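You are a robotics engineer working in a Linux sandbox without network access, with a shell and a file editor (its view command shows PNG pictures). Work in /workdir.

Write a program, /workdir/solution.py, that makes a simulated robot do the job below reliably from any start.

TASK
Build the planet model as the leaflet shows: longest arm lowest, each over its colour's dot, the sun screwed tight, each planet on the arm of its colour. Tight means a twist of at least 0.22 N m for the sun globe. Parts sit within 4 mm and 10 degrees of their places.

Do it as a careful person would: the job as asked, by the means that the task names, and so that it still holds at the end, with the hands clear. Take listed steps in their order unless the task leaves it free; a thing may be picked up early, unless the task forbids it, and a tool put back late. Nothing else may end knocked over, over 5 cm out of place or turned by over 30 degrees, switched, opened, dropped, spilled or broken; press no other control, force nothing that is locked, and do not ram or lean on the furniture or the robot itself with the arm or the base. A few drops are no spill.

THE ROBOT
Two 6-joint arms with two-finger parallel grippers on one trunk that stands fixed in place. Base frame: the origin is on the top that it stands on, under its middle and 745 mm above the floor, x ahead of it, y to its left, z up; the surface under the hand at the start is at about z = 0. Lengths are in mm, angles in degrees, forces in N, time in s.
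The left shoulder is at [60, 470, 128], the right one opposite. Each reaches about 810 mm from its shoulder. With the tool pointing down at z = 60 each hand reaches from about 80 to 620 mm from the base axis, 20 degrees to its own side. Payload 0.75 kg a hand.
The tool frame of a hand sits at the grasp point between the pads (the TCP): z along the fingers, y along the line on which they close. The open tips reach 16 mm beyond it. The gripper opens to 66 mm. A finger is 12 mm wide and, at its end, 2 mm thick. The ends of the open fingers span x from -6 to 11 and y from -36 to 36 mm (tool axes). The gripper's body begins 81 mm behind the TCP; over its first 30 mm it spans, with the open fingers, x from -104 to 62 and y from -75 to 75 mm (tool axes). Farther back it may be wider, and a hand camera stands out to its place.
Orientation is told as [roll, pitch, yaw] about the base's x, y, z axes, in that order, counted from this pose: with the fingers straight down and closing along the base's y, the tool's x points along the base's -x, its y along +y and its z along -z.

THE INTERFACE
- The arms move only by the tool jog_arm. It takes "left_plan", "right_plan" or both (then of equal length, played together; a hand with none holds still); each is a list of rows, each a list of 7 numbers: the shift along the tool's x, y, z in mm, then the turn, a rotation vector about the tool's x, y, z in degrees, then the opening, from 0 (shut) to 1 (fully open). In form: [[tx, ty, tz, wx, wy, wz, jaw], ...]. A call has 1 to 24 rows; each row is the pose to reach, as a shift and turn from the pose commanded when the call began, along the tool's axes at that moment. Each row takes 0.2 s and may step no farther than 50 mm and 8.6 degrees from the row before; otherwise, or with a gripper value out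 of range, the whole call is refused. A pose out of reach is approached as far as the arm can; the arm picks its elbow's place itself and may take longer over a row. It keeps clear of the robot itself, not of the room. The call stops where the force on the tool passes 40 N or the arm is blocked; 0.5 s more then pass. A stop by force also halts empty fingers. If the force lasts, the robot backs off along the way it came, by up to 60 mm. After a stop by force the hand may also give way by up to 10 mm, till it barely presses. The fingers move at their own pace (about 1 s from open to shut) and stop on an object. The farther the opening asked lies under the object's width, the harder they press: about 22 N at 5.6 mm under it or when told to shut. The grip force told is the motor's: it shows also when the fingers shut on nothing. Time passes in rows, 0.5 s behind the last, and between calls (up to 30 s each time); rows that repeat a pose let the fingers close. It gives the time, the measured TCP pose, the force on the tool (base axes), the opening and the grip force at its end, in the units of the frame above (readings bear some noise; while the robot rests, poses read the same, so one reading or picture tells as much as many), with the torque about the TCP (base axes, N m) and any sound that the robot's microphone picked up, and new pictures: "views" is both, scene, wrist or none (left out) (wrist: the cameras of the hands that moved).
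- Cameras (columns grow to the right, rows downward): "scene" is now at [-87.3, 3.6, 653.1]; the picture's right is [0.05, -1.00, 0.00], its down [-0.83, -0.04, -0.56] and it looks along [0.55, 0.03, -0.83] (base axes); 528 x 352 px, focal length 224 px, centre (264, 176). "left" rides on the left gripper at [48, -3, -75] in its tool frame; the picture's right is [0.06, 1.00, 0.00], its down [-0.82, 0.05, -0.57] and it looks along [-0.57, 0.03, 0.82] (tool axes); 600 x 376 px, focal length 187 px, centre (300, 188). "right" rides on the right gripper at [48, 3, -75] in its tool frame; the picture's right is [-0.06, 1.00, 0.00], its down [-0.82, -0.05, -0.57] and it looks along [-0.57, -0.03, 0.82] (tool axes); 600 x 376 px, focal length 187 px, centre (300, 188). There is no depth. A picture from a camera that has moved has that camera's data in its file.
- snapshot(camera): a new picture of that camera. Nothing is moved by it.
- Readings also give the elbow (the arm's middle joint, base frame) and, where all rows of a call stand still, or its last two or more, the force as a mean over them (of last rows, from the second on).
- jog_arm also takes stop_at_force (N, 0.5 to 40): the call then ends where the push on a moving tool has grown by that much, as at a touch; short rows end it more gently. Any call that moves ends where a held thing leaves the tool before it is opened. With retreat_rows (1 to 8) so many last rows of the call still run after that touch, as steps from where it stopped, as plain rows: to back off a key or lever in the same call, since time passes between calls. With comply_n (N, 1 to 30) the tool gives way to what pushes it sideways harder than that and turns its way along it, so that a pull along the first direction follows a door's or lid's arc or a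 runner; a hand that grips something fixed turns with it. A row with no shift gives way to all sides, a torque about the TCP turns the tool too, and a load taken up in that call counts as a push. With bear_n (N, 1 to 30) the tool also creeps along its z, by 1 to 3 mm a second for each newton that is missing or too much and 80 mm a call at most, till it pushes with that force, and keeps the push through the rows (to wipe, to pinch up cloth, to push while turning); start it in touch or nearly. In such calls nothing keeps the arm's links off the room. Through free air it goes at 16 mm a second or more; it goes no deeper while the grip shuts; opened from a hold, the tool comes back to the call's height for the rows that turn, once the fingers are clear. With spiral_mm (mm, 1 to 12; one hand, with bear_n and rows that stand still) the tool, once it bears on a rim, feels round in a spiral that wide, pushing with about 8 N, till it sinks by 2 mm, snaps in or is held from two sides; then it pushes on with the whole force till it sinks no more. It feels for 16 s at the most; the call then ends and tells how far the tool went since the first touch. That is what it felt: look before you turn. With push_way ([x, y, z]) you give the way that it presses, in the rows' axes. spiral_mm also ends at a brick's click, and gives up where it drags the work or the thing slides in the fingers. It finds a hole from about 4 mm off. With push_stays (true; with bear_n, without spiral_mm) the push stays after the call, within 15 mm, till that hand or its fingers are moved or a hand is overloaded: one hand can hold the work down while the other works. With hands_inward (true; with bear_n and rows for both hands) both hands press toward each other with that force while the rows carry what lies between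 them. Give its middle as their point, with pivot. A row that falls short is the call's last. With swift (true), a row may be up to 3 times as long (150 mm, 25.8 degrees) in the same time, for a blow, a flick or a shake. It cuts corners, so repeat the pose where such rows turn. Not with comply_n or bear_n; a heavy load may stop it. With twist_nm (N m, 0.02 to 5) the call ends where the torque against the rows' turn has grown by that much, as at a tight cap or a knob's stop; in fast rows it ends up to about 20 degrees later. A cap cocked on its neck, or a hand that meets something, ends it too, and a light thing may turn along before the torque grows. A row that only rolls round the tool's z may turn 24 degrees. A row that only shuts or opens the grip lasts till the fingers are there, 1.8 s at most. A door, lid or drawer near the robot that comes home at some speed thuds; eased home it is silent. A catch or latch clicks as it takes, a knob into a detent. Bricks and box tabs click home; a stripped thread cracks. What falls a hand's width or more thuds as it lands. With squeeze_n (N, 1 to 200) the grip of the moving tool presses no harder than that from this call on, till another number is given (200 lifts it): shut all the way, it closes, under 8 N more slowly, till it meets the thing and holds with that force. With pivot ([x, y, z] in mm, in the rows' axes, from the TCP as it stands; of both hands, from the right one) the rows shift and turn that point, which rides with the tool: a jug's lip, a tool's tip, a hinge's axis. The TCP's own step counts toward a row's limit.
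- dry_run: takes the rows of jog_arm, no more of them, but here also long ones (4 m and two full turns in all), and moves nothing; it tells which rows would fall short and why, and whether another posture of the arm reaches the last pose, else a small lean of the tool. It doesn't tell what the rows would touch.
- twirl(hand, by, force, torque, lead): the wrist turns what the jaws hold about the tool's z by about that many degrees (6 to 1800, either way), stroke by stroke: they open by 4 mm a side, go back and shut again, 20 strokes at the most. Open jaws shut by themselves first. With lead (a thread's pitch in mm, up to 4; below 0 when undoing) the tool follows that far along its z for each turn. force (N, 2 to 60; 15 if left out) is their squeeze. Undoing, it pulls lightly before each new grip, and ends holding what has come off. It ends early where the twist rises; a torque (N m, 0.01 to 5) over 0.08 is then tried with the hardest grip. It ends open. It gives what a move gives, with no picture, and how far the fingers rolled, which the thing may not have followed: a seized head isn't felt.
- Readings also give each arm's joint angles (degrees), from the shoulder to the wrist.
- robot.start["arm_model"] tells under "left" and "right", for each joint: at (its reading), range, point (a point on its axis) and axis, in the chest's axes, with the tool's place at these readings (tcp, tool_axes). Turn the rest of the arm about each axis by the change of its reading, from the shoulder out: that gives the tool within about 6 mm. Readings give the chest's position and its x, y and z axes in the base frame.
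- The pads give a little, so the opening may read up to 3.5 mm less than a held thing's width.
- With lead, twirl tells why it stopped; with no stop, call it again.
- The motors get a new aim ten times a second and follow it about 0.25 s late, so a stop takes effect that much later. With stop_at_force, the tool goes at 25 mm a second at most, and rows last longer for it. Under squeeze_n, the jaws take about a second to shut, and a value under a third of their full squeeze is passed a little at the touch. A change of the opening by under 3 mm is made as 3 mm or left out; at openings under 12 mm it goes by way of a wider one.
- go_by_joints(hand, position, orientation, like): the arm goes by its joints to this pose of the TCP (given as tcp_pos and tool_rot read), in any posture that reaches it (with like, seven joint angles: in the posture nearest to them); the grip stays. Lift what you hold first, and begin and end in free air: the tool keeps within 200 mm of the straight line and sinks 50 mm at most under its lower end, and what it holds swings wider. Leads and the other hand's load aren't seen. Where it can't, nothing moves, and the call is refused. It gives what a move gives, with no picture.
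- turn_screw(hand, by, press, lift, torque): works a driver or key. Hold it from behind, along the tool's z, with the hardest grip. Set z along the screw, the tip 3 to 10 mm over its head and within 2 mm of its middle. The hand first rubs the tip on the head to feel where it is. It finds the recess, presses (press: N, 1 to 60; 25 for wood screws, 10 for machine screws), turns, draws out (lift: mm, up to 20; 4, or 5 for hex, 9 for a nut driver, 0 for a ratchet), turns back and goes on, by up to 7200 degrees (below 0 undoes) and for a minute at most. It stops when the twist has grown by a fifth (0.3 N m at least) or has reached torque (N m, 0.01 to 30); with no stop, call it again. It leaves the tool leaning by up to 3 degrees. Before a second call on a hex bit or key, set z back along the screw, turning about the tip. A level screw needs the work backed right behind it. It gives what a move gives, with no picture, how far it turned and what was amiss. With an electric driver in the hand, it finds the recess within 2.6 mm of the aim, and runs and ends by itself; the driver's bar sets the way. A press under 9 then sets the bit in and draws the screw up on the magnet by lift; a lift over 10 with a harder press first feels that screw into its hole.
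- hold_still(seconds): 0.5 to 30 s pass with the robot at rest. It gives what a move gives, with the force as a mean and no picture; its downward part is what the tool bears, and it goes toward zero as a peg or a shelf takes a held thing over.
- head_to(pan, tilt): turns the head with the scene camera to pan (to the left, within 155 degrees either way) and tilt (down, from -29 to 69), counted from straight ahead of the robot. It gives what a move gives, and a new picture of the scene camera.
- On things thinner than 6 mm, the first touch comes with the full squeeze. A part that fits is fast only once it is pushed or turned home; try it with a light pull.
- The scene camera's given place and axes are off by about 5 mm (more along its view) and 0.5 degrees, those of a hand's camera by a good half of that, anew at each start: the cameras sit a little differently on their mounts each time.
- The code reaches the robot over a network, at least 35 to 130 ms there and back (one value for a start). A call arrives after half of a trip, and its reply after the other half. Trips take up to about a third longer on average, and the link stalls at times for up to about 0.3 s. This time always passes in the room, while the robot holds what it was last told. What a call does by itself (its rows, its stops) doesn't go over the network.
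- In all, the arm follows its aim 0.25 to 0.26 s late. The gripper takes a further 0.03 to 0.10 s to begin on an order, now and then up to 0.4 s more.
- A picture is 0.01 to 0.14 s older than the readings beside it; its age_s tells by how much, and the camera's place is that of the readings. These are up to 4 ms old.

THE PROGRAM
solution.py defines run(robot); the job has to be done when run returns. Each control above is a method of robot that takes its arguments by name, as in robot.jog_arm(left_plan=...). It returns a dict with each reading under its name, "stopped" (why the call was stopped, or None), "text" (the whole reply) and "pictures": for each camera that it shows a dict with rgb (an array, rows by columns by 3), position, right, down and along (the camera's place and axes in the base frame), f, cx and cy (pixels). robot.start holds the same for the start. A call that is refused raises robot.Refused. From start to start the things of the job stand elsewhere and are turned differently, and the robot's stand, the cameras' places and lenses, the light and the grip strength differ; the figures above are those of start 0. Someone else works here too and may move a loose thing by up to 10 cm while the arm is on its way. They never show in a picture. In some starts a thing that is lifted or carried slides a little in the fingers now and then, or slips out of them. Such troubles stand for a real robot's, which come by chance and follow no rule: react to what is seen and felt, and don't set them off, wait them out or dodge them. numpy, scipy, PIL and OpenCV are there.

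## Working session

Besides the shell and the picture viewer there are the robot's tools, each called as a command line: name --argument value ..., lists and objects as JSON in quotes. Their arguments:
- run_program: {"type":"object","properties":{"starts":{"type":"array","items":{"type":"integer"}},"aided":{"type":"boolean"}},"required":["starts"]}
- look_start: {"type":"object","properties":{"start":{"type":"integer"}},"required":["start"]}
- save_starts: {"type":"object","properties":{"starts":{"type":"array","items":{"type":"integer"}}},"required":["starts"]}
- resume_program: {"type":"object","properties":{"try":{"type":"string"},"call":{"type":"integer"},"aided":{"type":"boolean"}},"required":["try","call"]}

Start 0 reads:
t: 0.0
left_tcp_pos: [399.2, 603.5, 203.4]
left_tool_rot: [-0.7, 2.0, 0.0]
left_force: [0.0, -0.3, -0.8]
left_ft_torque: [-0.05, 0.03, -0.01]
left_gripper_width: 66.0
left_grasp_force: 0.1
left_joint angles: [-21.5, 2.5, 0.0, 91.7, -0.1, 88.0, -21.5]
left_elbow: [127.8, 496.9, 425.0]
right_tcp_pos: [374.5, -367.1, 300.8]
right_tool_rot: [-0.2, 0.5, 0.1]
right_force: [-1.2, -0.9, -0.2]
right_ft_torque: [0.01, -0.07, -0.02]
right_gripper_width: 66.0
right_grasp_force: 0.1
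right_joint angles: [18.1, -3.5, 0.0, 80.1, 0.0, 104.0, 17.9]
right_elbow: [98.9, -457.2, 431.1]
chest position: [0.1, -0.2, 128.1]
chest axes: [[1.0, -0.0004, 0.0], [0.0004, 1.0, 0.0], [0.0, 0.0, 1.0]]
head pan, tilt: [2.8, 56.3]
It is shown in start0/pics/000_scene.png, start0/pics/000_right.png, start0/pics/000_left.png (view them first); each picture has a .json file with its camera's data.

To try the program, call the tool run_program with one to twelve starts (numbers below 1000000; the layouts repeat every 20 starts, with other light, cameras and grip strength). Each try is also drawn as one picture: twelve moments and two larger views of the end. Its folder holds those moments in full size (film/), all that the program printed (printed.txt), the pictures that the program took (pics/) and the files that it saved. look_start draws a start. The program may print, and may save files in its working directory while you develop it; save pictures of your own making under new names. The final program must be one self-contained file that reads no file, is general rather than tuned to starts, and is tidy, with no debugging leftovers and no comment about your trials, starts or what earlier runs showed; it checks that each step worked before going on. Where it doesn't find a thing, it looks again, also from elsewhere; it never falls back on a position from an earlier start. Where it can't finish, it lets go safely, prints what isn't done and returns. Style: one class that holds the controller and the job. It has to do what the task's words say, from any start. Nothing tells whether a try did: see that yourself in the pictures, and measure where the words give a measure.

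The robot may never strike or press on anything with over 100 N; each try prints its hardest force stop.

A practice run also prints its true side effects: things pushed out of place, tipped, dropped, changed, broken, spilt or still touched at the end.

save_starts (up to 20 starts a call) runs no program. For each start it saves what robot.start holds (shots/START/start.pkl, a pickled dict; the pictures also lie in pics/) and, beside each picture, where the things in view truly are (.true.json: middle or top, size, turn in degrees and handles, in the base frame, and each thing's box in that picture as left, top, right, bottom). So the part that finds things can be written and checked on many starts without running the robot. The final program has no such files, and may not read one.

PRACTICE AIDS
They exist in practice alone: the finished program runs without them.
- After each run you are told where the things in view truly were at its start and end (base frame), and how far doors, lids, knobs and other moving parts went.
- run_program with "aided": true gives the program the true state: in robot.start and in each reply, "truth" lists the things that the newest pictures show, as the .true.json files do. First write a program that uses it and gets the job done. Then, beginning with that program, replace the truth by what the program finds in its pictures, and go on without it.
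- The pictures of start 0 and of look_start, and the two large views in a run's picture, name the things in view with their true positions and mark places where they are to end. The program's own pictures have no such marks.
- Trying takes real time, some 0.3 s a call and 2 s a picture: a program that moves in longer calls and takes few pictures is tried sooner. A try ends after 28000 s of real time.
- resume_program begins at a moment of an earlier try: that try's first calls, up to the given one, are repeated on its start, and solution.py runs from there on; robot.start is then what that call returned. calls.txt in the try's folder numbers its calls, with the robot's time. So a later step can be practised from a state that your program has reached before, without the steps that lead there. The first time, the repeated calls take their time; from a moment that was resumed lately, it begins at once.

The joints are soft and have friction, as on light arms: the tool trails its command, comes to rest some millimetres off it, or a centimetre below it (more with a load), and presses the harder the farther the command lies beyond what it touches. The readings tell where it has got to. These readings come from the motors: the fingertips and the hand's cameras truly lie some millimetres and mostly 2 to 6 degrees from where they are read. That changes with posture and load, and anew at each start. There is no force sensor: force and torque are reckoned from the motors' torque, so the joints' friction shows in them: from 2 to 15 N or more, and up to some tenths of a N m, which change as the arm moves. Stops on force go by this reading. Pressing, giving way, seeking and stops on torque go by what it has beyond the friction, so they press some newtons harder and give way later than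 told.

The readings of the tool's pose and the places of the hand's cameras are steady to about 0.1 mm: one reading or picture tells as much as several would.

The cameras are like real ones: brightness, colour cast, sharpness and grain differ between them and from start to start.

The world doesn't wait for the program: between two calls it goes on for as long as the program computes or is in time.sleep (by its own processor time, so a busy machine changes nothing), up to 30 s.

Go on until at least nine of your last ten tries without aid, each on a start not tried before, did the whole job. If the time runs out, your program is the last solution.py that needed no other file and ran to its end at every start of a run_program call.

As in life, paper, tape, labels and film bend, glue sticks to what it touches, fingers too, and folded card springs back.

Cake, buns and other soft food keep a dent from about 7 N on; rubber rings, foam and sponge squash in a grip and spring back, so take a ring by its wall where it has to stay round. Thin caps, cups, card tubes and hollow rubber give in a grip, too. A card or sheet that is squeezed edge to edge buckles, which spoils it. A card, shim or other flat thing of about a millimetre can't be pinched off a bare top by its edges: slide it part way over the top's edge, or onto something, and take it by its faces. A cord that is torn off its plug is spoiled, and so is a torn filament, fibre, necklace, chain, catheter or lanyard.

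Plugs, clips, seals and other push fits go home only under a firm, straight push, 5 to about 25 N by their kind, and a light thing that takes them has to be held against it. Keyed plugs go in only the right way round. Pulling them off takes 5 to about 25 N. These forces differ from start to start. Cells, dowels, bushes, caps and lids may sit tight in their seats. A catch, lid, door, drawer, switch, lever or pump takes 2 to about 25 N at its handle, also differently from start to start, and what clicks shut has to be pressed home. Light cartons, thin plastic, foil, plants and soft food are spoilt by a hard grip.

```bash
cd /workdir; ls -laR . | head -50; cat start0/pics/*.json; nproc; free -g; python3 -V
```

```text
.:
total 16
drwxr-xr-x  4 agent agent 4096 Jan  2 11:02 .
drwxr-xr-x 22 root  root  4096 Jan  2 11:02 ..
drwxr-xr-x  2 agent agent 4096 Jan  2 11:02 pics
drwxr-xr-x  3 agent agent 4096 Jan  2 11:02 start0

./pics:
total 8
drwxr-xr-x 2 agent agent 4096 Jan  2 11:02 .
drwxr-xr-x 4 agent agent 4096 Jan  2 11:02 ..

./start0:
total 12
drwxr-xr-x 3 agent agent 4096 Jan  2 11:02 .
drwxr-xr-x 4 agent agent 4096 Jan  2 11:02 ..
drwxr-xr-x 2 agent agent 4096 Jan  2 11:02 pics

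./start0/pics:
total 860
drwxr-xr-x 2 agent agent   4096 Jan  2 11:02 .
drwxr-xr-x 3 agent agent   4096 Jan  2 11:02 ..
-rw-r--r-- 1 agent agent    193 Jan  1  1970 000_left.json
-rw-r--r-- 1 agent agent 270983 Jan  1  1970 000_left.png
-rw-r--r-- 1 agent agent    198 Jan  1  1970 000_right.json
-rw-r--r-- 1 agent agent 280850 Jan  1  1970 000_right.png
-rw-r--r-- 1 agent agent    193 Jan  1  1970 000_scene.json
-rw-r--r-- 1 agent agent 300766 Jan  1  1970 000_scene.png
{"position": [354.8, 601.5, 279.6], "right": [-0.0629, 0.9979, -0.0096], "down": [0.8367, 0.058, 0.5446], "along": [0.544, 0.0263, -0.8387], "f": 187.2, "cx": 300.0, "cy": 188.0, "age_s": 0.03}{"position": [327.7, -364.5, 376.8], "right": [0.0549, 0.9985, -0.0027], "down": [0.8221, -0.0436, 0.5677], "along": [0.5667, -0.0334, -0.8233], "f": 187.2, "cx": 300.0, "cy": 188.0, "age_s": 0.034}{"position": [-87.3, 3.6, 653.1], "right": [0.0484, -0.9988, 0.0], "down": [-0.8306, -0.0402, -0.5554], "along": [0.5547, 0.0269, -0.8316], "f": 224.3, "cx": 264.0, "cy": 176.0, "age_s": 0.031}2
               total        used        free      shared  buff/cache   available
Mem:               3           0           3           0           0           3
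Swap:              0           0           0
Python 3.13.15
```

View /workdir/start0/pics/000_scene.png

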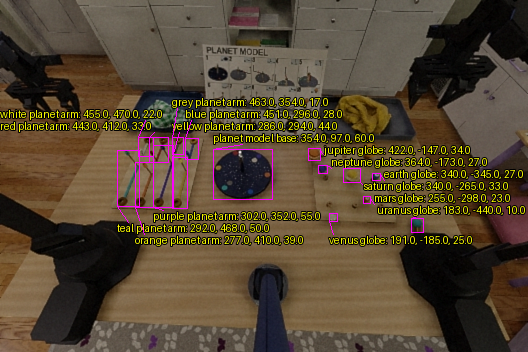

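View /workdir/start0/pics/000_right.png

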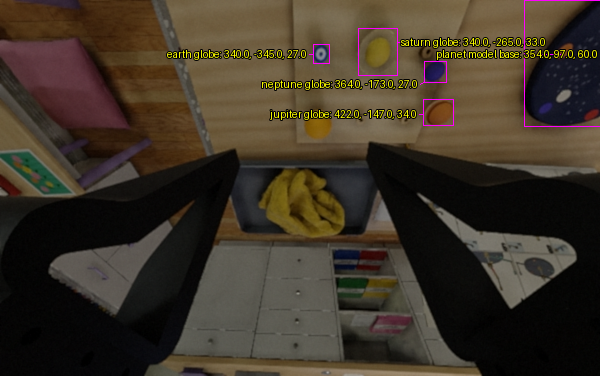

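View /workdir/start0/pics/000_left.png

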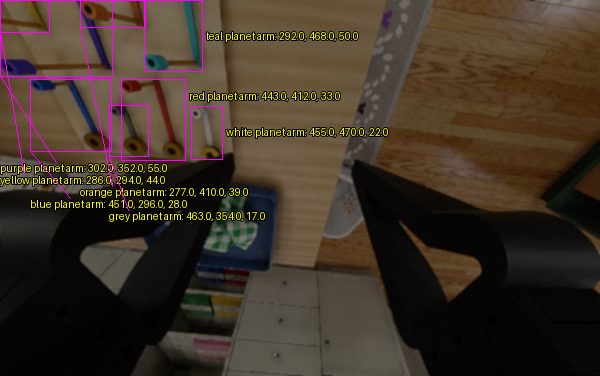

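save_starts --starts '[0,1,2,3,4,5,6,7,8,9,10,11,12,13,14,15,16,17,18,19]'

```text
shots/0: start.pkl, pics/000_scene.true.json, pics/000_right.true.json, pics/000_left.true.json
shots/1: start.pkl, pics/000_scene.true.json, pics/000_right.true.json, pics/000_left.true.json
shots/2: start.pkl, pics/000_scene.true.json, pics/000_right.true.json, pics/000_left.true.json
shots/3: start.pkl, pics/000_scene.true.json, pics/000_right.true.json, pics/000_left.true.json
shots/4: start.pkl, pics/000_scene.true.json, pics/000_right.true.json, pics/000_left.true.json
shots/5: start.pkl, pics/000_scene.true.json, pics/000_right.true.json, pics/000_left.true.json
shots/6: start.pkl, pics/000_scene.true.json, pics/000_right.true.json, pics/000_left.true.json
shots/7: start.pkl, pics/000_scene.true.json, pics/000_right.true.json, pics/000_left.true.json
shots/8: start.pkl, pics/000_scene.true.json, pics/000_right.true.json, pics/000_left.true.json
shots/9: start.pkl, pics/000_scene.true.json, pics/000_right.true.json, pics/000_left.true.json
shots/10: start.pkl, pics/000_scene.true.json, pics/000_right.true.json, pics/000_left.true.json
shots/11: start.pkl, pics/000_scene.true.json, pics/000_right.true.json, pics/000_left.true.json
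shots/12: start.pkl, pics/000_scene.true.json, pics/000_right.true.json, pics/000_left.true.json
shots/13: start.pkl, pics/000_scene.true.json, pics/000_right.true.json, pics/000_left.true.json
shots/14: start.pkl, pics/000_scene.true.json, pics/000_right.true.json, pics/000_left.true.json
shots/15: start.pkl, pics/000_scene.true.json, pics/000_right.true.json, pics/000_left.true.json
shots/16: start.pkl, pics/000_scene.true.json, pics/000_right.true.json, pics/000_left.true.json
shots/17: start.pkl, pics/000_scene.true.json, pics/000_right.true.json, pics/000_left.true.json
shots/18: start.pkl, pics/000_scene.true.json, pics/000_right.true.json, pics/000_left.true.json
shots/19: start.pkl, pics/000_scene.true.json, pics/000_right.true.json, pics/000_left.true.json
```

look_start --start 1

```text
t: 0.0
left_tcp_pos: [397.1, 470.1, 296.5]
left_tool_rot: [-0.1, 0.6, -0.1]
left_force: [0.1, 0.5, 0.7]
left_ft_torque: [0.01, 0.04, 0.02]
left_gripper_width: 66.0
left_grasp_force: 0.1
left_joint angles: [-0.1, -2.5, 0.0, 79.8, 0.1, 103.3, -0.2]
left_elbow: [106.8, 469.9, 429.8]
right_tcp_pos: [364.5, -381.3, 300.7]
right_tool_rot: [-0.3, 0.6, 0.0]
right_force: [0.2, 0.5, -0.5]
right_ft_torque: [0.01, 0.01, 0.04]
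right_gripper_width: 66.0
right_grasp_force: 0.1
right_joint angles: [16.4, -6.0, 0.0, 83.0, -0.1, 103.8, 16.2]
right_elbow: [86.2, -462.0, 433.1]
chest position: [0.1, -0.0, 127.9]
chest axes: [[1.0, -0.0004, 0.0], [0.0004, 1.0, 0.0], [0.0, 0.0, 1.0]]
head pan, tilt: [-2.2, 58.8]
pictures: runs/002_start1/pics/000_scene.png, runs/002_start1/pics/000_right.png, runs/002_start1/pics/000_left.png
```

```bash
cd /workdir; cat shots/0/pics/000_scene.true.json; echo; cat shots/0/pics/000_right.true.json; echo; python3 -c "
import pickle
d=pickle.load(open('shots/0/start.pkl','rb'))
for k,v in d.items():
    if k=='pictures':
        for c,p in v.items(): print(c,{a:(b if a!='rgb' else b.shape) for a,b in p.items()})
    else: print(k,repr(v))
"; ls shots/0/pics; pip list 2>/dev/null
```

```text
{"time_s": 0.0, "things": [{"name": "planet model base", "centre": [354.0, 97.0, 60.0], "size": [200.0, 200.0, 119.0], "yaw": -38.0, "tilt": 0, "foot_top_z": [0.0, 119.0], "box": [213, 149, 272, 199]}, {"name": "purple planet arm", "centre": [302.0, 352.0, 55.0], "size": [174.0, 28.0, 95.0], "yaw": 1.0, "tilt": 0, "foot_top_z": [8.0, 103.0], "box": [153, 145, 173, 207]}, {"name": "neptune globe", "centre": [364.0, -173.0, 27.0], "size": [27.0, 25.0, 39.0], "yaw": 107.0, "tilt": 0, "foot_top_z": [8.0, 47.0], "box": [318, 165, 327, 173]}, {"name": "teal planet arm", "centre": [292.0, 468.0, 50.0], "size": [158.0, 28.0, 84.0], "yaw": 1.0, "tilt": 0, "foot_top_z": [8.0, 92.0], "box": [117, 150, 139, 206]}, {"name": "uranus globe", "centre": [183.0, -440.0, 10.0], "size": [28.0, 26.0, 40.0], "yaw": -36.0, "tilt": 66, "foot_top_z": [-13.0, 34.0], "box": [411, 218, 423, 232]}, {"name": "yellow planet arm", "centre": [286.0, 294.0, 44.0], "size": [142.0, 28.0, 72.0], "yaw": 1.0, "tilt": 0, "foot_top_z":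 [8.0, 81.0], "box": [172, 157, 187, 208]}, {"name": "saturn globe", "centre": [340.0, -265.0, 33.0], "size": [54.0, 54.0, 45.0], "yaw": 180.0, "tilt": 0, "foot_top_z": [10.0, 55.0], "box": [343, 168, 360, 182]}, {"name": "orange planet arm", "centre": [277.0, 410.0, 39.0], "size": [126.0, 28.0, 61.0], "yaw": 1.0, "tilt": 0, "foot_top_z": [8.0, 69.0], "box": [135, 162, 153, 207]}, {"name": "jupiter globe", "centre": [422.0, -147.0, 34.0], "size": [39.0, 37.0, 51.0], "yaw": 142.0, "tilt": 0, "foot_top_z": [8.0, 59.0], "box": [308, 148, 320, 160]}, {"name": "red planet arm", "centre": [443.0, 412.0, 33.0], "size": [110.0, 28.0, 50.0], "yaw": -179.0, "tilt": 0, "foot_top_z": [8.0, 58.0], "box": [149, 137, 168, 162]}, {"name": "mars globe", "centre": [255.0, -298.0, 23.0], "size": [18.0, 17.0, 30.0], "yaw": -67.0, "tilt": 0, "foot_top_z": [8.0, 38.0], "box": [363, 196, 370, 203]}, {"name": "blue planet arm", "centre": [451.0, 296.0, 28.0], "size": [97.0, 28.0, 39.0], "yaw": -179.0, "tilt": 0, "foot_top_z": [8.0, 47.0], "box": [185, 138, 198, 159]}, {"name": "earth globe", "centre": [340.0, -345.0, 27.0], "size": [23.0, 22.0, 35.0], "yaw": 180.0, "tilt": 0, "foot_top_z": [10.0, 45.0], "box": [372, 173, 380, 180]}, {"name": "white planet arm", "centre": [455.0, 470.0, 22.0], "size": [84.0, 28.0, 28.0], "yaw": -179.0, "tilt": 0, "foot_top_z": [8.0, 36.0], "box": [138, 137, 153, 156]}, {"name": "venus globe", "centre": [191.0, -185.0, 25.0], "size": [22.0, 21.0, 34.0], "yaw": 175.0, "tilt": 0, "foot_top_z": [8.0, 42.0], "box": [329, 213, 337, 221]}, {"name": "grey planet arm", "centre": [463.0, 354.0, 17.0], "size": [71.0, 28.0, 17.0], "yaw": -179.0, "tilt": 0, "foot_top_z": [8.0, 25.0], "box": [172, 137, 183, 154]}]}
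{"time_s": 0.0, "things": [{"name": "planet model base", "centre": [354.0, 97.0, 60.0], "size": [200.0, 200.0, 119.0], "yaw": -38.0, "tilt": 0, "foot_top_z": [0.0, 119.0], "box": [524, 0, 600, 126]}, {"name": "purple planet arm", "centre": [302.0, 352.0, 55.0], "size": [174.0, 28.0, 95.0], "yaw": 1.0, "tilt": 0, "foot_top_z": [8.0, 103.0]}, {"name": "neptune globe", "centre": [364.0, -173.0, 27.0], "size": [27.0, 25.0, 39.0], "yaw": 107.0, "tilt": 0, "foot_top_z": [8.0, 47.0], "box": [424, 61, 446, 82]}, {"name": "teal planet arm", "centre": [292.0, 468.0, 50.0], "size": [158.0, 28.0, 84.0], "yaw": 1.0, "tilt": 0, "foot_top_z": [8.0, 92.0]}, {"name": "uranus globe", "centre": [183.0, -440.0, 10.0], "size": [28.0, 26.0, 40.0], "yaw": -36.0, "tilt": 66, "foot_top_z": [-13.0, 34.0]}, {"name": "yellow planet arm", "centre": [286.0, 294.0, 44.0], "size": [142.0, 28.0, 72.0], "yaw": 1.0, "tilt": 0, "foot_top_z": [8.0, 81.0]}, {"name": "saturn globe", "centre": [340.0, -265.0, 33.0], "size": [54.0, 54.0, 45.0], "yaw": 180.0, "tilt": 0, "foot_top_z": [10.0, 55.0], "box": [358, 28, 397, 75]}, {"name": "orange planet arm", "centre": [277.0, 410.0, 39.0], "size": [126.0, 28.0, 61.0], "yaw": 1.0, "tilt": 0, "foot_top_z": [8.0, 69.0]}, {"name": "jupiter globe", "centre": [422.0, -147.0, 34.0], "size": [39.0, 37.0, 51.0], "yaw": 142.0, "tilt": 0, "foot_top_z": [8.0, 59.0], "box": [423, 99, 453, 125]}, {"name": "red planet arm", "centre": [443.0, 412.0, 33.0], "size": [110.0, 28.0, 50.0], "yaw": -179.0, "tilt": 0, "foot_top_z": [8.0, 58.0]}, {"name": "mars globe", "centre": [255.0, -298.0, 23.0], "size": [18.0, 17.0, 30.0], "yaw": -67.0, "tilt": 0, "foot_top_z": [8.0, 38.0]}, {"name": "blue planet arm", "centre": [451.0, 296.0, 28.0], "size": [97.0, 28.0, 39.0], "yaw": -179.0, "tilt":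 0, "foot_top_z": [8.0, 47.0]}, {"name": "earth globe", "centre": [340.0, -345.0, 27.0], "size": [23.0, 22.0, 35.0], "yaw": 180.0, "tilt": 0, "foot_top_z": [10.0, 45.0], "box": [313, 44, 329, 63]}, {"name": "white planet arm", "centre": [455.0, 470.0, 22.0], "size": [84.0, 28.0, 28.0], "yaw": -179.0, "tilt": 0, "foot_top_z": [8.0, 36.0]}, {"name": "venus globe", "centre": [191.0, -185.0, 25.0], "size": [22.0, 21.0, 34.0], "yaw": 175.0, "tilt": 0, "foot_top_z": [8.0, 42.0]}, {"name": "grey planet arm", "centre": [463.0, 354.0, 17.0], "size": [71.0, 28.0, 17.0], "yaw": -179.0, "tilt": 0, "foot_top_z": [8.0, 25.0]}]}
stopped None
text 't: 0.0\nleft_tcp_pos: [399.2, 603.5, 203.4]\nleft_tool_rot: [-0.7, 2.0, 0.0]\nleft_force: [0.0, -0.3, -0.8]\nleft_ft_torque: [-0.05, 0.03, -0.01]\nleft_gripper_width: 66.0\nleft_grasp_force: 0.1\nleft_joint angles: [-21.5, 2.5, 0.0, 91.7, -0.1, 88.0, -21.5]\nleft_elbow: [127.8, 496.9, 425.0]\nright_tcp_pos: [374.5, -367.1, 300.8]\nright_tool_rot: [-0.2, 0.5, 0.1]\nright_force: [-1.2, -0.9, -0.2]\nright_ft_torque: [0.01, -0.07, -0.02]\nright_gripper_width: 66.0\nright_grasp_force: 0.1\nright_joint angles: [18.1, -3.5, 0.0, 80.1, 0.0, 104.0, 17.9]\nright_elbow: [98.9, -457.2, 431.1]\nchest position: [0.1, -0.2, 128.1]\nchest axes: [[1.0, -0.0004, 0.0], [0.0004, 1.0, 0.0], [0.0, 0.0, 1.0]]\nhead pan, tilt: [2.8, 56.3]'
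t 0.0
left_tcp_pos [399.2, 603.5, 203.4]
left_tool_rot [-0.7, 2.0, 0.0]
left_force [0.0, -0.3, -0.8]
left_ft_torque [-0.05, 0.03, -0.01]
left_gripper_width 66.0
left_grasp_force 0.1
left_joint angles [-21.5, 2.5, 0.0, 91.7, -0.1, 88.0, -21.5]
left_elbow [127.8, 496.9, 425.0]
right_tcp_pos [374.5, -367.1, 300.8]
right_tool_rot [-0.2, 0.5, 0.1]
right_force [-1.2, -0.9, -0.2]
right_ft_torque [0.01, -0.07, -0.02]
right_gripper_width 66.0
right_grasp_force 0.1
right_joint angles [18.1, -3.5, 0.0, 80.1, 0.0, 104.0, 17.9]
right_elbow [98.9, -457.2, 431.1]
chest position [0.1, -0.2, 128.1]
chest axes [[1.0, -0.0004, 0.0], [0.0004, 1.0, 0.0], [0.0, 0.0, 1.0]]
head pan, tilt [2.8, 56.3]
scene {'position': array([-87.3,   3.6, 653.1]), 'right': array([ 0.0484, -0.9988,  0.    ]), 'down': array([-0.8306, -0.0402, -0.5554]), 'along': array([ 0.5547,  0.0269, -0.8316]), 'f': 224.3, 'cx': 264.0, 'cy': 176.0, 'age_s': 0.031, 'rgb': (352, 528, 3)}
right {'position': array([ 327.7, -364.5,  376.8]), 'right': array([ 0.0549,  0.9985, -0.0027]), 'down': array([ 0.8221, -0.0436,  0.5677]), 'along': array([ 0.5667, -0.0334, -0.8233]), 'f': 187.2, 'cx': 300.0, 'cy': 188.0, 'age_s': 0.034, 'rgb': (376, 600, 3)}
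left {'position': array([354.8, 601.5, 279.6]), 'right': array([-0.0629,  0.9979, -0.0096]), 'down': array([0.8367, 0.058 , 0.5446]), 'along': array([ 0.544 ,  0.0263, -0.8387]), 'f': 187.2, 'cx': 300.0, 'cy': 188.0, 'age_s': 0.03, 'rgb': (376, 600, 3)}
arm_model {'left': {'at': [-21.49, 2.54, 0.0, 91.68, -0.09, 87.99, -21.49], 'range': [[-175.0, 175.0], [-104.0, 70.0], [0.0, 0.0], [2.0, 178.0], [-175.0, 175.0], [-105.0, 126.0], [-175.0, 175.0]], 'point': [[60.0, 470.0, -48.0], [60.0, 470.0, 0.0], [60.0, 470.0, 0.0], [127.7, 496.7, 297.1], [313.3, 569.7, 282.4], [406.1, 606.3, 275.0], [402.3, 604.9, 170.4]], 'axis': [[0.0, 0.0, -1.0], [-0.3663, 0.9305, 0.0], [0.0, 0.0, 0.0], [-0.3663, 0.9305, 0.0], [-0.928, -0.3653, 0.0735], [-0.3662, 0.9305, 0.0016], [0.0364, 0.0126, 0.9993]], 'slides': [False, False, False, False, False, False, False], 'tcp': [398.9, 603.7, 75.4], 'tool_axes': [[-0.9994, -0.0005, 0.0356], [-0.001, 0.9999, -0.0126], [-0.0356, -0.0126, -0.9993]]}, 'right': {'at': [18.13, -3.47, 0.0, 80.09, 0.02, 103.96, 17.92], 'range': [[-175.0, 175.0], [-104.0, 70.0], [0.0, 0.0], [2.0, 178.0], [-175.0, 175.0], [-105.0, 126.0], [-175.0, 175.0]], 'point': [[60.0, -470.0, -48.0], [60.0, -470.0, 0.0], [60.0, -470.0, 0.0], [99.2, -457.2, 303.1], [284.2, -396.6, 349.4], [376.6, -366.4, 372.5], [375.6, -366.7, 267.8]], 'axis': [[0.0, 0.0, 1.0], [-0.3111, 0.9504, 0.0], [0.0, 0.0, 0.0], [-0.3111, 0.9504, 0.0], [0.9246, 0.3027, 0.2314], [-0.3112, 0.9504, 0.0004], [-0.0097, -0.0028, -0.9999]], 'slides': [False, False, False, False, False, False, False], 'tcp': [374.7, -366.9, 172.8], 'tool_axes': [[-1.0, -0.0029, 0.009], [-0.0029, 1.0, -0.0028], [-0.0089, -0.0028, -1.0]]}}
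000_left.json
000_left.png
000_left.true.json
000_right.json
000_right.png
000_right.true.json
000_scene.json
000_scene.png
000_scene.true.json
```

View /workdir/runs/002_start1/pics/000_scene.png

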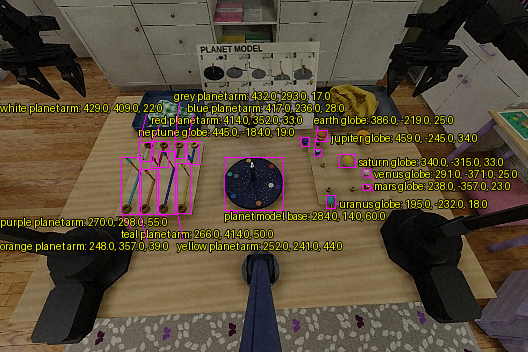

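```bash
cd /workdir; mkdir -p tmp; python3 -c "
import pickle,cv2,numpy as np
ims=[]
for s in range(20):
    d=pickle.load(open(f'shots/{s}/start.pkl','rb'))
    im=d['pictures']['scene']['rgb'][30:270,80:460]
    ims.append(im)
g=np.vstack([np.hstack(ims[i*4:i*4+4]) for i in range(5)])
cv2.imwrite('tmp/all.png',g[...,::-1])
d=pickle.load(open(f'shots/0/start.pkl','rb'))
im=d['pictures']['scene']['rgb'][30:270,100:440]
cv2.imwrite('tmp/s0.png',cv2.resize(im,None,fx=4,fy=4,interpolation=cv2.INTER_CUBIC)[...,::-1])
"
python3 - <<E
import json
for s in range(20):
    t=json.load(open(f'/workdir/shots/{s}/pics/000_scene.true.json'))['things']
    print(s)
    print('  ','; '.join(f"{x['name'].split()[0]} {[int(c) for c in x['centre']]} y{x['yaw']:.0f} t{x['tilt']}" for x in t))
E
```

```text
0
   planet [354, 97, 60] y-38 t0; purple [302, 352, 55] y1 t0; neptune [364, -173, 27] y107 t0; teal [292, 468, 50] y1 t0; uranus [183, -440, 10] y-36 t66; yellow [286, 294, 44] y1 t0; saturn [340, -265, 33] y180 t0; orange [277, 410, 39] y1 t0; jupiter [422, -147, 34] y142 t0; red [443, 412, 33] y-179 t0; mars [255, -298, 23] y-67 t0; blue [451, 296, 28] y-179 t0; earth [340, -345, 27] y180 t0; white [455, 470, 22] y-179 t0; venus [191, -185, 25] y175 t0; grey [463, 354, 17] y-179 t0
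1
   planet [284, 14, 60] y-110 t0; purple [270, 298, 55] y-2 t0; neptune [445, -184, 19] y-119 t0; teal [266, 414, 50] y-2 t0; uranus [195, -232, 18] y29 t49; yellow [252, 241, 44] y-2 t0; saturn [340, -315, 33] y180 t0; orange [248, 357, 39] y-2 t0; jupiter [459, -245, 34] y70 t0; red [414, 352, 33] y178 t0; mars [238, -357, 23] y170 t0; blue [417, 236, 28] y178 t0; earth [386, -219, 25] y-158 t0; white [429, 409, 22] y178 t0; venus [291, -371, 25] y-154 t0; grey [432, 293, 17] y178 t0
2
   planet [311, -67, 60] y73 t0; purple [263, 249, 55] y-4 t0; neptune [360, -309, 27] y-7 t0; teal [224, 377, 50] y-7 t0; uranus [165, -393, 20] y112 t0; yellow [192, 200, 44] y172 t0; saturn [340, -365, 33] y180 t0; orange [243, 308, 39] y-4 t0; jupiter [440, -234, 26] y-79 t0; red [341, 155, 34] y104 t9; mars [175, -272, 7] y78 t74; blue [436, 150, 29] y45 t14; earth [494, -331, 17] y-15 t0; white [426, 355, 22] y176 t0; venus [200, -318, 25] y-64 t0; grey [425, 239, 17] y176 t0
3
   planet [282, 113, 60] y89 t0; purple [285, 346, 55] y0 t0; neptune [331, -331, 27] y70 t0; teal [277, 462, 50] y0 t0; uranus [274, -167, 28] y-123 t0; yellow [118, 299, 36] y122 t0; saturn [340, -265, 33] y180 t0; orange [261, 404, 39] y0 t0; jupiter [427, -215, 34] y-77 t0; red [427, 404, 33] y180 t0; mars [174, -301, 15] y3 t0; blue [476, 258, 29] y122 t12; earth [376, -199, 25] y-87 t0; white [440, 462, 22] y180 t0; venus [274, -260, 25] y-114 t0; grey [447, 346, 17] y180 t0
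4
   planet [260, 91, 60] y-174 t0; purple [269, 368, 55] y-11 t0; neptune [440, -265, 29] y-180 t0; teal [284, 484, 50] y-11 t0; uranus [197, -364, 28] y150 t0; yellow [173, 321, 44] y-179 t0; saturn [340, -265, 33] y-180 t0; orange [257, 430, 39] y-11 t0; jupiter [384, -180, 34] y59 t0; red [420, 398, 33] y169 t0; mars [258, -192, 23] y44 t0; blue [387, 257, 28] y-20 t0; earth [340, -345, 27] y-180 t0; white [444, 452, 22] y169 t0; venus [167, -183, 17] y-103 t0; grey [428, 337, 17] y169 t0
5
   planet [266, 121, 60] y-116 t0; purple [277, 426, 55] y-2 t0; neptune [440, -215, 29] y180 t0; teal [274, 542, 50] y-2 t0; uranus [146, -215, 20] y-24 t0; yellow [258, 369, 44] y-2 t0; saturn [340, -215, 33] y180 t0; orange [255, 485, 39] y-2 t0; jupiter [428, -86, 26] y-2 t0; red [421, 478, 33] y178 t0; mars [144, -293, 15] y-41 t0; blue [395, 361, 28] y-19 t0; earth [340, -295, 27] y180 t0; white [437, 535, 22] y178 t0; venus [215, -314, 25] y-129 t0; grey [438, 419, 17] y178 t0
6
   planet [344, 36, 60] y-82 t0; purple [294, 362, 55] y-3 t0; neptune [473, -202, 27] y-146 t0; teal [291, 478, 50] y-3 t0; uranus [236, -381, 28] y59 t0; yellow [275, 305, 44] y-3 t0; saturn [340, -265, 33] y180 t0; orange [272, 421, 39] y-3 t0; jupiter [354, -139, 26] y12 t0; red [438, 413, 33] y177 t0; mars [284, -208, 23] y154 t0; blue [392, 232, 20] y-163 t0; earth [323, -326, 25] y-22 t0; white [454, 470, 22] y177 t0; venus [200, -302, 25] y-77 t0; grey [455, 354, 17] y177 t0
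7
   planet [311, -7, 60] y158 t0; purple [285, 248, 55] y-2 t0; neptune [403, -232, 19] y145 t0; teal [281, 364, 50] y-2 t0; uranus [286, -271, 28] y-104 t0; yellow [267, 191, 44] y-2 t0; saturn [340, -365, 33] y180 t0; orange [139, 260, 31] y-93 t0; jupiter [488, -253, 34] y20 t0; red [429, 301, 33] y178 t0; mars [178, -441, 15] y-29 t0; blue [431, 185, 28] y178 t0; earth [399, -324, 25] y-83 t0; white [444, 359, 22] y178 t0; venus [265, -331, 25] y-98 t0; grey [446, 243, 17] y178 t0
8
   planet [326, -76, 60] y-96 t0; purple [302, 247, 55] y0 t0; neptune [421, -314, 27] y131 t0; teal [293, 363, 50] y0 t0; uranus [186, -366, 20] y3 t0; yellow [286, 188, 44] y0 t0; saturn [340, -365, 33] y180 t0; orange [121, 244, 31] y-104 t0; jupiter [488, -334, 34] y-8 t0; red [443, 305, 33] y-180 t0; mars [273, -291, 23] y-174 t0; blue [451, 189, 28] y-180 t0; earth [448, -257, 25] y-43 t0; white [456, 363, 22] y-180 t0; venus [209, -310, 25] y-132 t0; grey [463, 247, 17] y-180 t0
9
   planet [244, -44, 60] y-78 t0; purple [104, 316, 47] y-119 t0; neptune [390, -293, 27] y61 t0; teal [277, 362, 50] y0 t0; uranus [181, -400, 20] y15 t0; yellow [269, 188, 44] y0 t0; saturn [369, -227, 23] y-87 t0; orange [254, 262, 39] y-153 t0; jupiter [487, -285, 34] y-149 t0; red [427, 304, 33] y180 t0; mars [295, -470, 23] y84 t0; blue [441, 158, 29] y124 t12; earth [434, -323, 25] y6 t0; white [440, 362, 22] y180 t0; venus [261, -345, 25] y73 t0; grey [447, 246, 17] y180 t0
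10
   planet [351, 14, 60] y-104 t0; purple [272, 274, 55] y1 t0; neptune [380, -268, 27] y4 t0; teal [117, 321, 10] y-90 t89; uranus [170, -306, 20] y-13 t0; yellow [257, 216, 44] y1 t0; saturn [340, -365, 33] y180 t0; orange [247, 332, 39] y1 t0; jupiter [456, -303, 34] y63 t0; red [413, 334, 33] y-179 t0; mars [164, -373, 15] y22 t0; blue [421, 218, 28] y-179 t0; earth [340, -445, 27] y180 t0; white [426, 392, 22] y-179 t0; venus [266, -325, 25] y169 t0; grey [434, 276, 17] y-179 t0
11
   planet [360, 159, 60] y89 t0; purple [290, 411, 55] y-6 t0; neptune [440, -215, 29] y180 t0; teal [240, 539, 50] y2 t0; uranus [292, -342, 20] y-59 t0; yellow [292, 357, 44] y-1 t0; saturn [338, -116, 31] y-99 t0; orange [272, 471, 39] y-6 t0; jupiter [421, -82, 26] y-175 t0; red [438, 453, 33] y174 t0; mars [295, -265, 23] y-12 t0; blue [431, 337, 28] y174 t0; earth [340, -295, 27] y180 t0; white [457, 509, 22] y174 t0; venus [237, -178, 25] y-108 t0; grey [450, 393, 17] y174 t0
12
   planet [244, 8, 60] y-92 t0; purple [305, 299, 55] y1 t0; neptune [500, -180, 19] y163 t0; teal [296, 415, 50] y1 t0; uranus [224, -324, 28] y9 t0; yellow [290, 241, 44] y1 t0; saturn [340, -315, 33] y180 t0; orange [280, 357, 39] y1 t0; jupiter [487, -259, 34] y65 t0; red [433, 182, 30] y-37 t8; mars [278, -303, 23] y112 t0; blue [434, 259, 28] y179 t0; earth [426, -220, 24] y144 t147; white [459, 417, 22] y-179 t0; venus [262, -380, 25] y177 t0; grey [467, 301, 17] y-179 t0
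13
   planet [245, 75, 60] y168 t0; purple [277, 344, 55] y-3 t0; neptune [383, -236, 27] y-149 t0; teal [275, 461, 50] y-3 t0; uranus [208, -375, 28] y55 t0; yellow [258, 287, 44] y-3 t0; saturn [324, -132, 17] y170 t49; orange [256, 404, 39] y-3 t0; jupiter [471, -194, 34] y154 t0; red [422, 395, 33] y177 t0; mars [245, -225, 23] y36 t0; blue [414, 255, 28] y-39 t0; earth [340, -345, 27] y180 t0; white [438, 452, 22] y177 t0; venus [196, -184, 25] y-159 t0; grey [439, 336, 17] y177 t0
14
   planet [292, 64, 60] y-92 t0; purple [284, 351, 55] y2 t0; neptune [497, -164, 19] y170 t0; teal [273, 467, 50] y2 t0; uranus [168, -280, 20] y98 t0; yellow [269, 293, 44] y2 t0; saturn [340, -265, 33] y180 t0; orange [258, 409, 39] y2 t0; jupiter [437, -152, 22] y28 t40; red [424, 413, 33] y-178 t0; mars [281, -389, 15] y-87 t0; blue [466, 256, 28] y-46 t0; earth [329, -321, 25] y26 t0; white [436, 471, 22] y-178 t0; venus [155, -191, 17] y83 t0; grey [445, 356, 17] y-178 t0
15
   planet [325, -40, 60] y159 t0; purple [285, 296, 55] y0 t0; neptune [497, -260, 19] y101 t0; teal [258, 433, 50] y-158 t0; uranus [152, -290, 20] y-100 t0; yellow [269, 238, 44] y0 t0; saturn [340, -315, 33] y180 t0; orange [261, 354, 39] y0 t0; jupiter [385, -249, 34] y-161 t0; red [427, 354, 33] y180 t0; mars [303, -426, 23] y31 t0; blue [468, 212, 28] y-78 t0; earth [340, -395, 27] y180 t0; white [440, 412, 22] y180 t0; venus [246, -223, 25] y79 t0; grey [447, 296, 17] y180 t0
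16
   planet [308, 67, 60] y65 t0; purple [285, 359, 55] y-3 t0; neptune [450, -209, 27] y-180 t0; teal [283, 475, 50] y-3 t0; uranus [271, -193, 28] y-45 t0; yellow [103, 283, 36] y-91 t0; saturn [340, -265, 33] y180 t0; orange [264, 418, 39] y-3 t0; jupiter [396, -162, 34] y-45 t0; red [430, 410, 33] y177 t0; mars [148, -271, 15] y-1 t0; blue [362, 249, 22] y177 t22; earth [395, -235, 25] y73 t0; white [446, 468, 22] y177 t0; venus [209, -288, 25] y135 t0; grey [473, 266, 17] y-175 t0
17
   planet [273, 90, 60] y114 t0; purple [290, 366, 55] y-3 t0; neptune [384, -137, 19] y126 t0; teal [289, 482, 50] y-3 t0; uranus [145, -356, 20] y111 t0; yellow [271, 309, 44] y-3 t0; saturn [340, -265, 33] y180 t0; orange [270, 425, 39] y-3 t0; jupiter [427, -229, 34] y16 t0; red [436, 417, 33] y177 t0; mars [311, -188, 23] y139 t0; blue [436, 300, 28] y177 t0; earth [340, -345, 27] y180 t0; white [452, 474, 22] y177 t0; venus [220, -203, 25] y-154 t0; grey [452, 358, 17] y177 t0
18
   planet [352, 25, 60] y-80 t0; purple [275, 357, 55] y0 t0; neptune [440, -265, 29] y180 t0; teal [268, 473, 50] y0 t0; uranus [299, -198, 28] y-115 t0; yellow [259, 299, 44] y0 t0; saturn [340, -265, 33] y180 t0; orange [252, 415, 39] y0 t0; jupiter [413, -212, 34] y-110 t0; red [418, 414, 33] y180 t0; mars [173, -324, 15] y-74 t0; blue [424, 298, 28] y180 t0; earth [507, -225, 9] y-135 t69; white [431, 472, 22] y180 t0; venus [277, -265, 25] y-117 t0; grey [437, 356, 17] y180 t0
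19
   planet [247, 99, 60] y59 t0; purple [303, 409, 55] y1 t0; neptune [440, -215, 29] y180 t0; teal [293, 524, 50] y1 t0; uranus [207, -228, 28] y144 t0; yellow [288, 350, 44] y1 t0; saturn [340, -215, 33] y180 t0; orange [278, 466, 39] y1 t0; jupiter [466, -91, 26] y7 t0; red [445, 469, 33] y-179 t0; mars [241, -183, 23] y23 t0; blue [453, 353, 28] y-179 t0; earth [332, -331, 25] y55 t0; white [457, 527, 22] y-179 t0; venus [234, -352, 9] y33 t79; grey [465, 411, 17] y-179 t0
```

View /workdir/tmp/all.png

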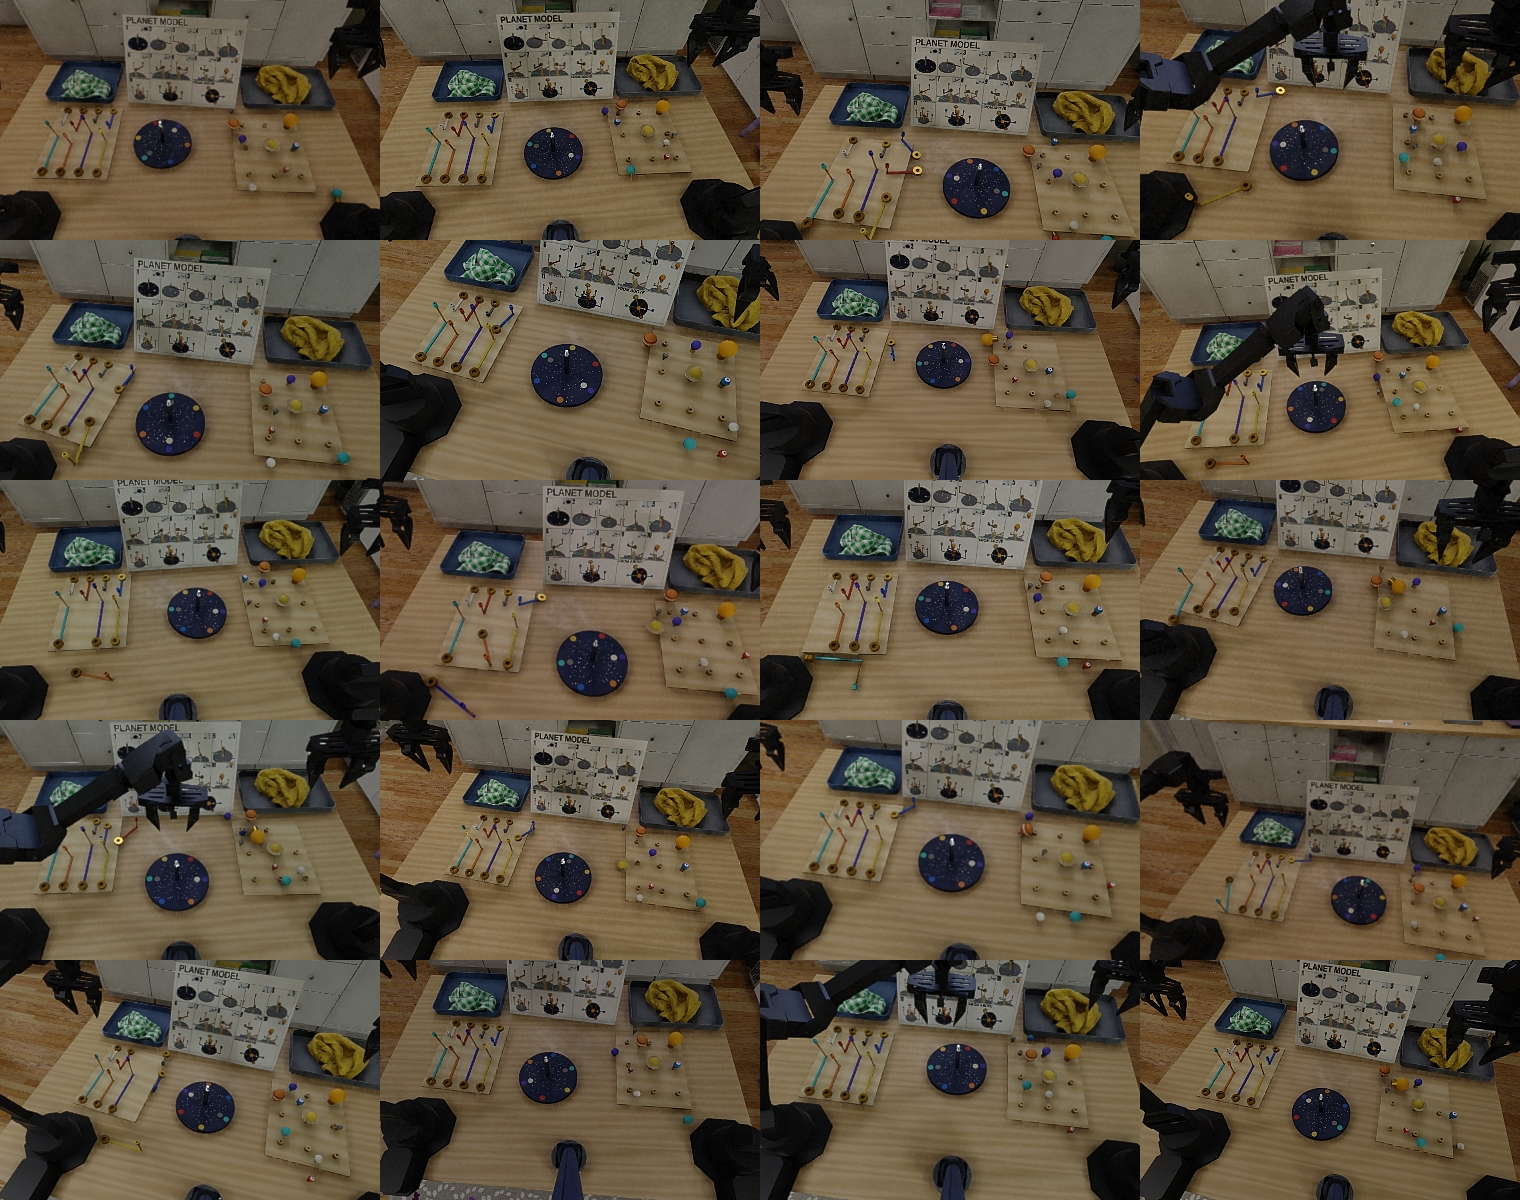

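View /workdir/tmp/s0.png

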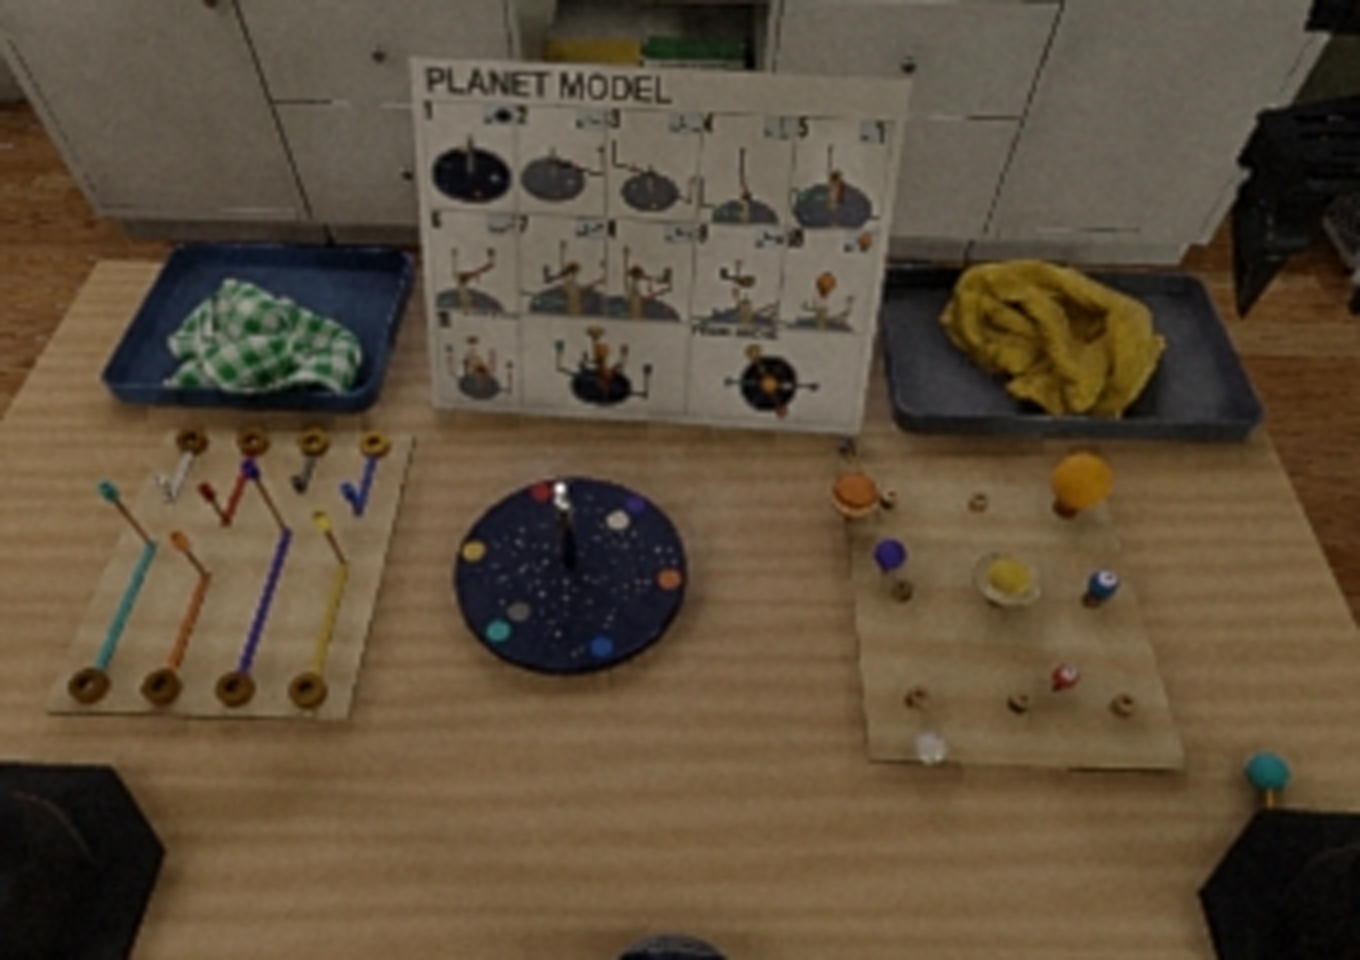

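```bash
cd /workdir; cat > solution.py <<'E'
import numpy as np, os, sys, pickle, time
from scipy.spatial.transform import Rotation as Rot
R0=np.diag([-1.,1,-1])
def rpy2R(r): return Rot.from_euler('xyz',r,degrees=True).as_matrix()@R0
class C:
    def __init__(s,robot):
        s.r=robot; s.last=robot.start
        s.cmd={h:(np.array(s.last[h+'_tcp_pos']),rpy2R(s.last[h+'_tool_rot'])) for h in('left','right')}
        s.jaw={'left':1,'right':1}
    def move(s,h,p,rpy,jaw=None,views='none',**k):
        R=rpy2R(rpy); p=np.array(p,float)
        if jaw is not None: s.jaw[h]=jaw
        p0,Ra=s.cmd[h]
        d=Ra.T@(p-p0); w=Rot.from_matrix(Ra.T@R).as_rotvec(degrees=True)
        n=int(max(1,np.ceil(np.linalg.norm(d)/35),np.ceil(np.linalg.norm(w)/8)))
        rows=[list(d*i/n)+list(w*i/n)+[s.jaw[h]] for i in range(1,n+1)]
        rows+= [rows[-1]]*2
        s.last=s.r.jog_arm(**{h+'_plan':[[float(x) for x in r] for r in rows]},views=views,**k)
        s.cmd[h]=(p,R)
        print(h,p,rpy,'->',s.last[h+'_tcp_pos'],s.last[h+'_tool_rot'],s.last[h+'_force'],s.last['stopped'],s.last['t'])
        return s.last
def run(robot):
    print(os.getcwd(),os.listdir('.'),os.path.exists('/workdir/shots'),sys.version, os.cpu_count())
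    import cv2,scipy; print(cv2.__version__,scipy.__version__,np.__version__)
    c=C(robot)
    print(robot.start.get('truth'))
    c.move('left',[399,500,280],[0,0,0])
    r=c.move('left',[330,380,170],[0,0,0],views='wrist'); print(r['text']); print(r.get('truth'))
    c.move('left',[400,380,100],[0,0,0],views='wrist')
    c.move('left',[400,380,170],[0,0,0])
    c.move('left',[200,380,60],[0,0,0],views='wrist')
    c.move('left',[200,380,200],[0,0,0])
    c.move('left',[330,97,200],[0,0,0],views='wrist')
    c.move('left',[300,97,130],[0,0,0],views='wrist')
    c.move('left',[330,97,220],[0,0,0])
    c.move('left',[470,97,200],[0,-25,0],views='wrist')
    c.move('left',[500,160,160],[0,-25,0],views='wrist')
    c.move('left',[500,0,160],[0,-25,0],views='wrist')
    c.move('left',[400,300,260],[0,0,0])
    r=c.move('right',[330,-270,150],[0,0,0],views='wrist'); print(r.get('truth'))
    c.move('right',[400,-330,90],[0,0,0],views='wrist')
    c.move('right',[400,-190,90],[0,0,0],views='wrist')
    c.move('right',[280,-270,80],[0,0,0],views='wrist')
    c.move('right',[200,-270,70],[0,0,0],views='wrist')
    c.move('right',[300,-270,200],[0,0,0])
E
```

```text
(no output)
```

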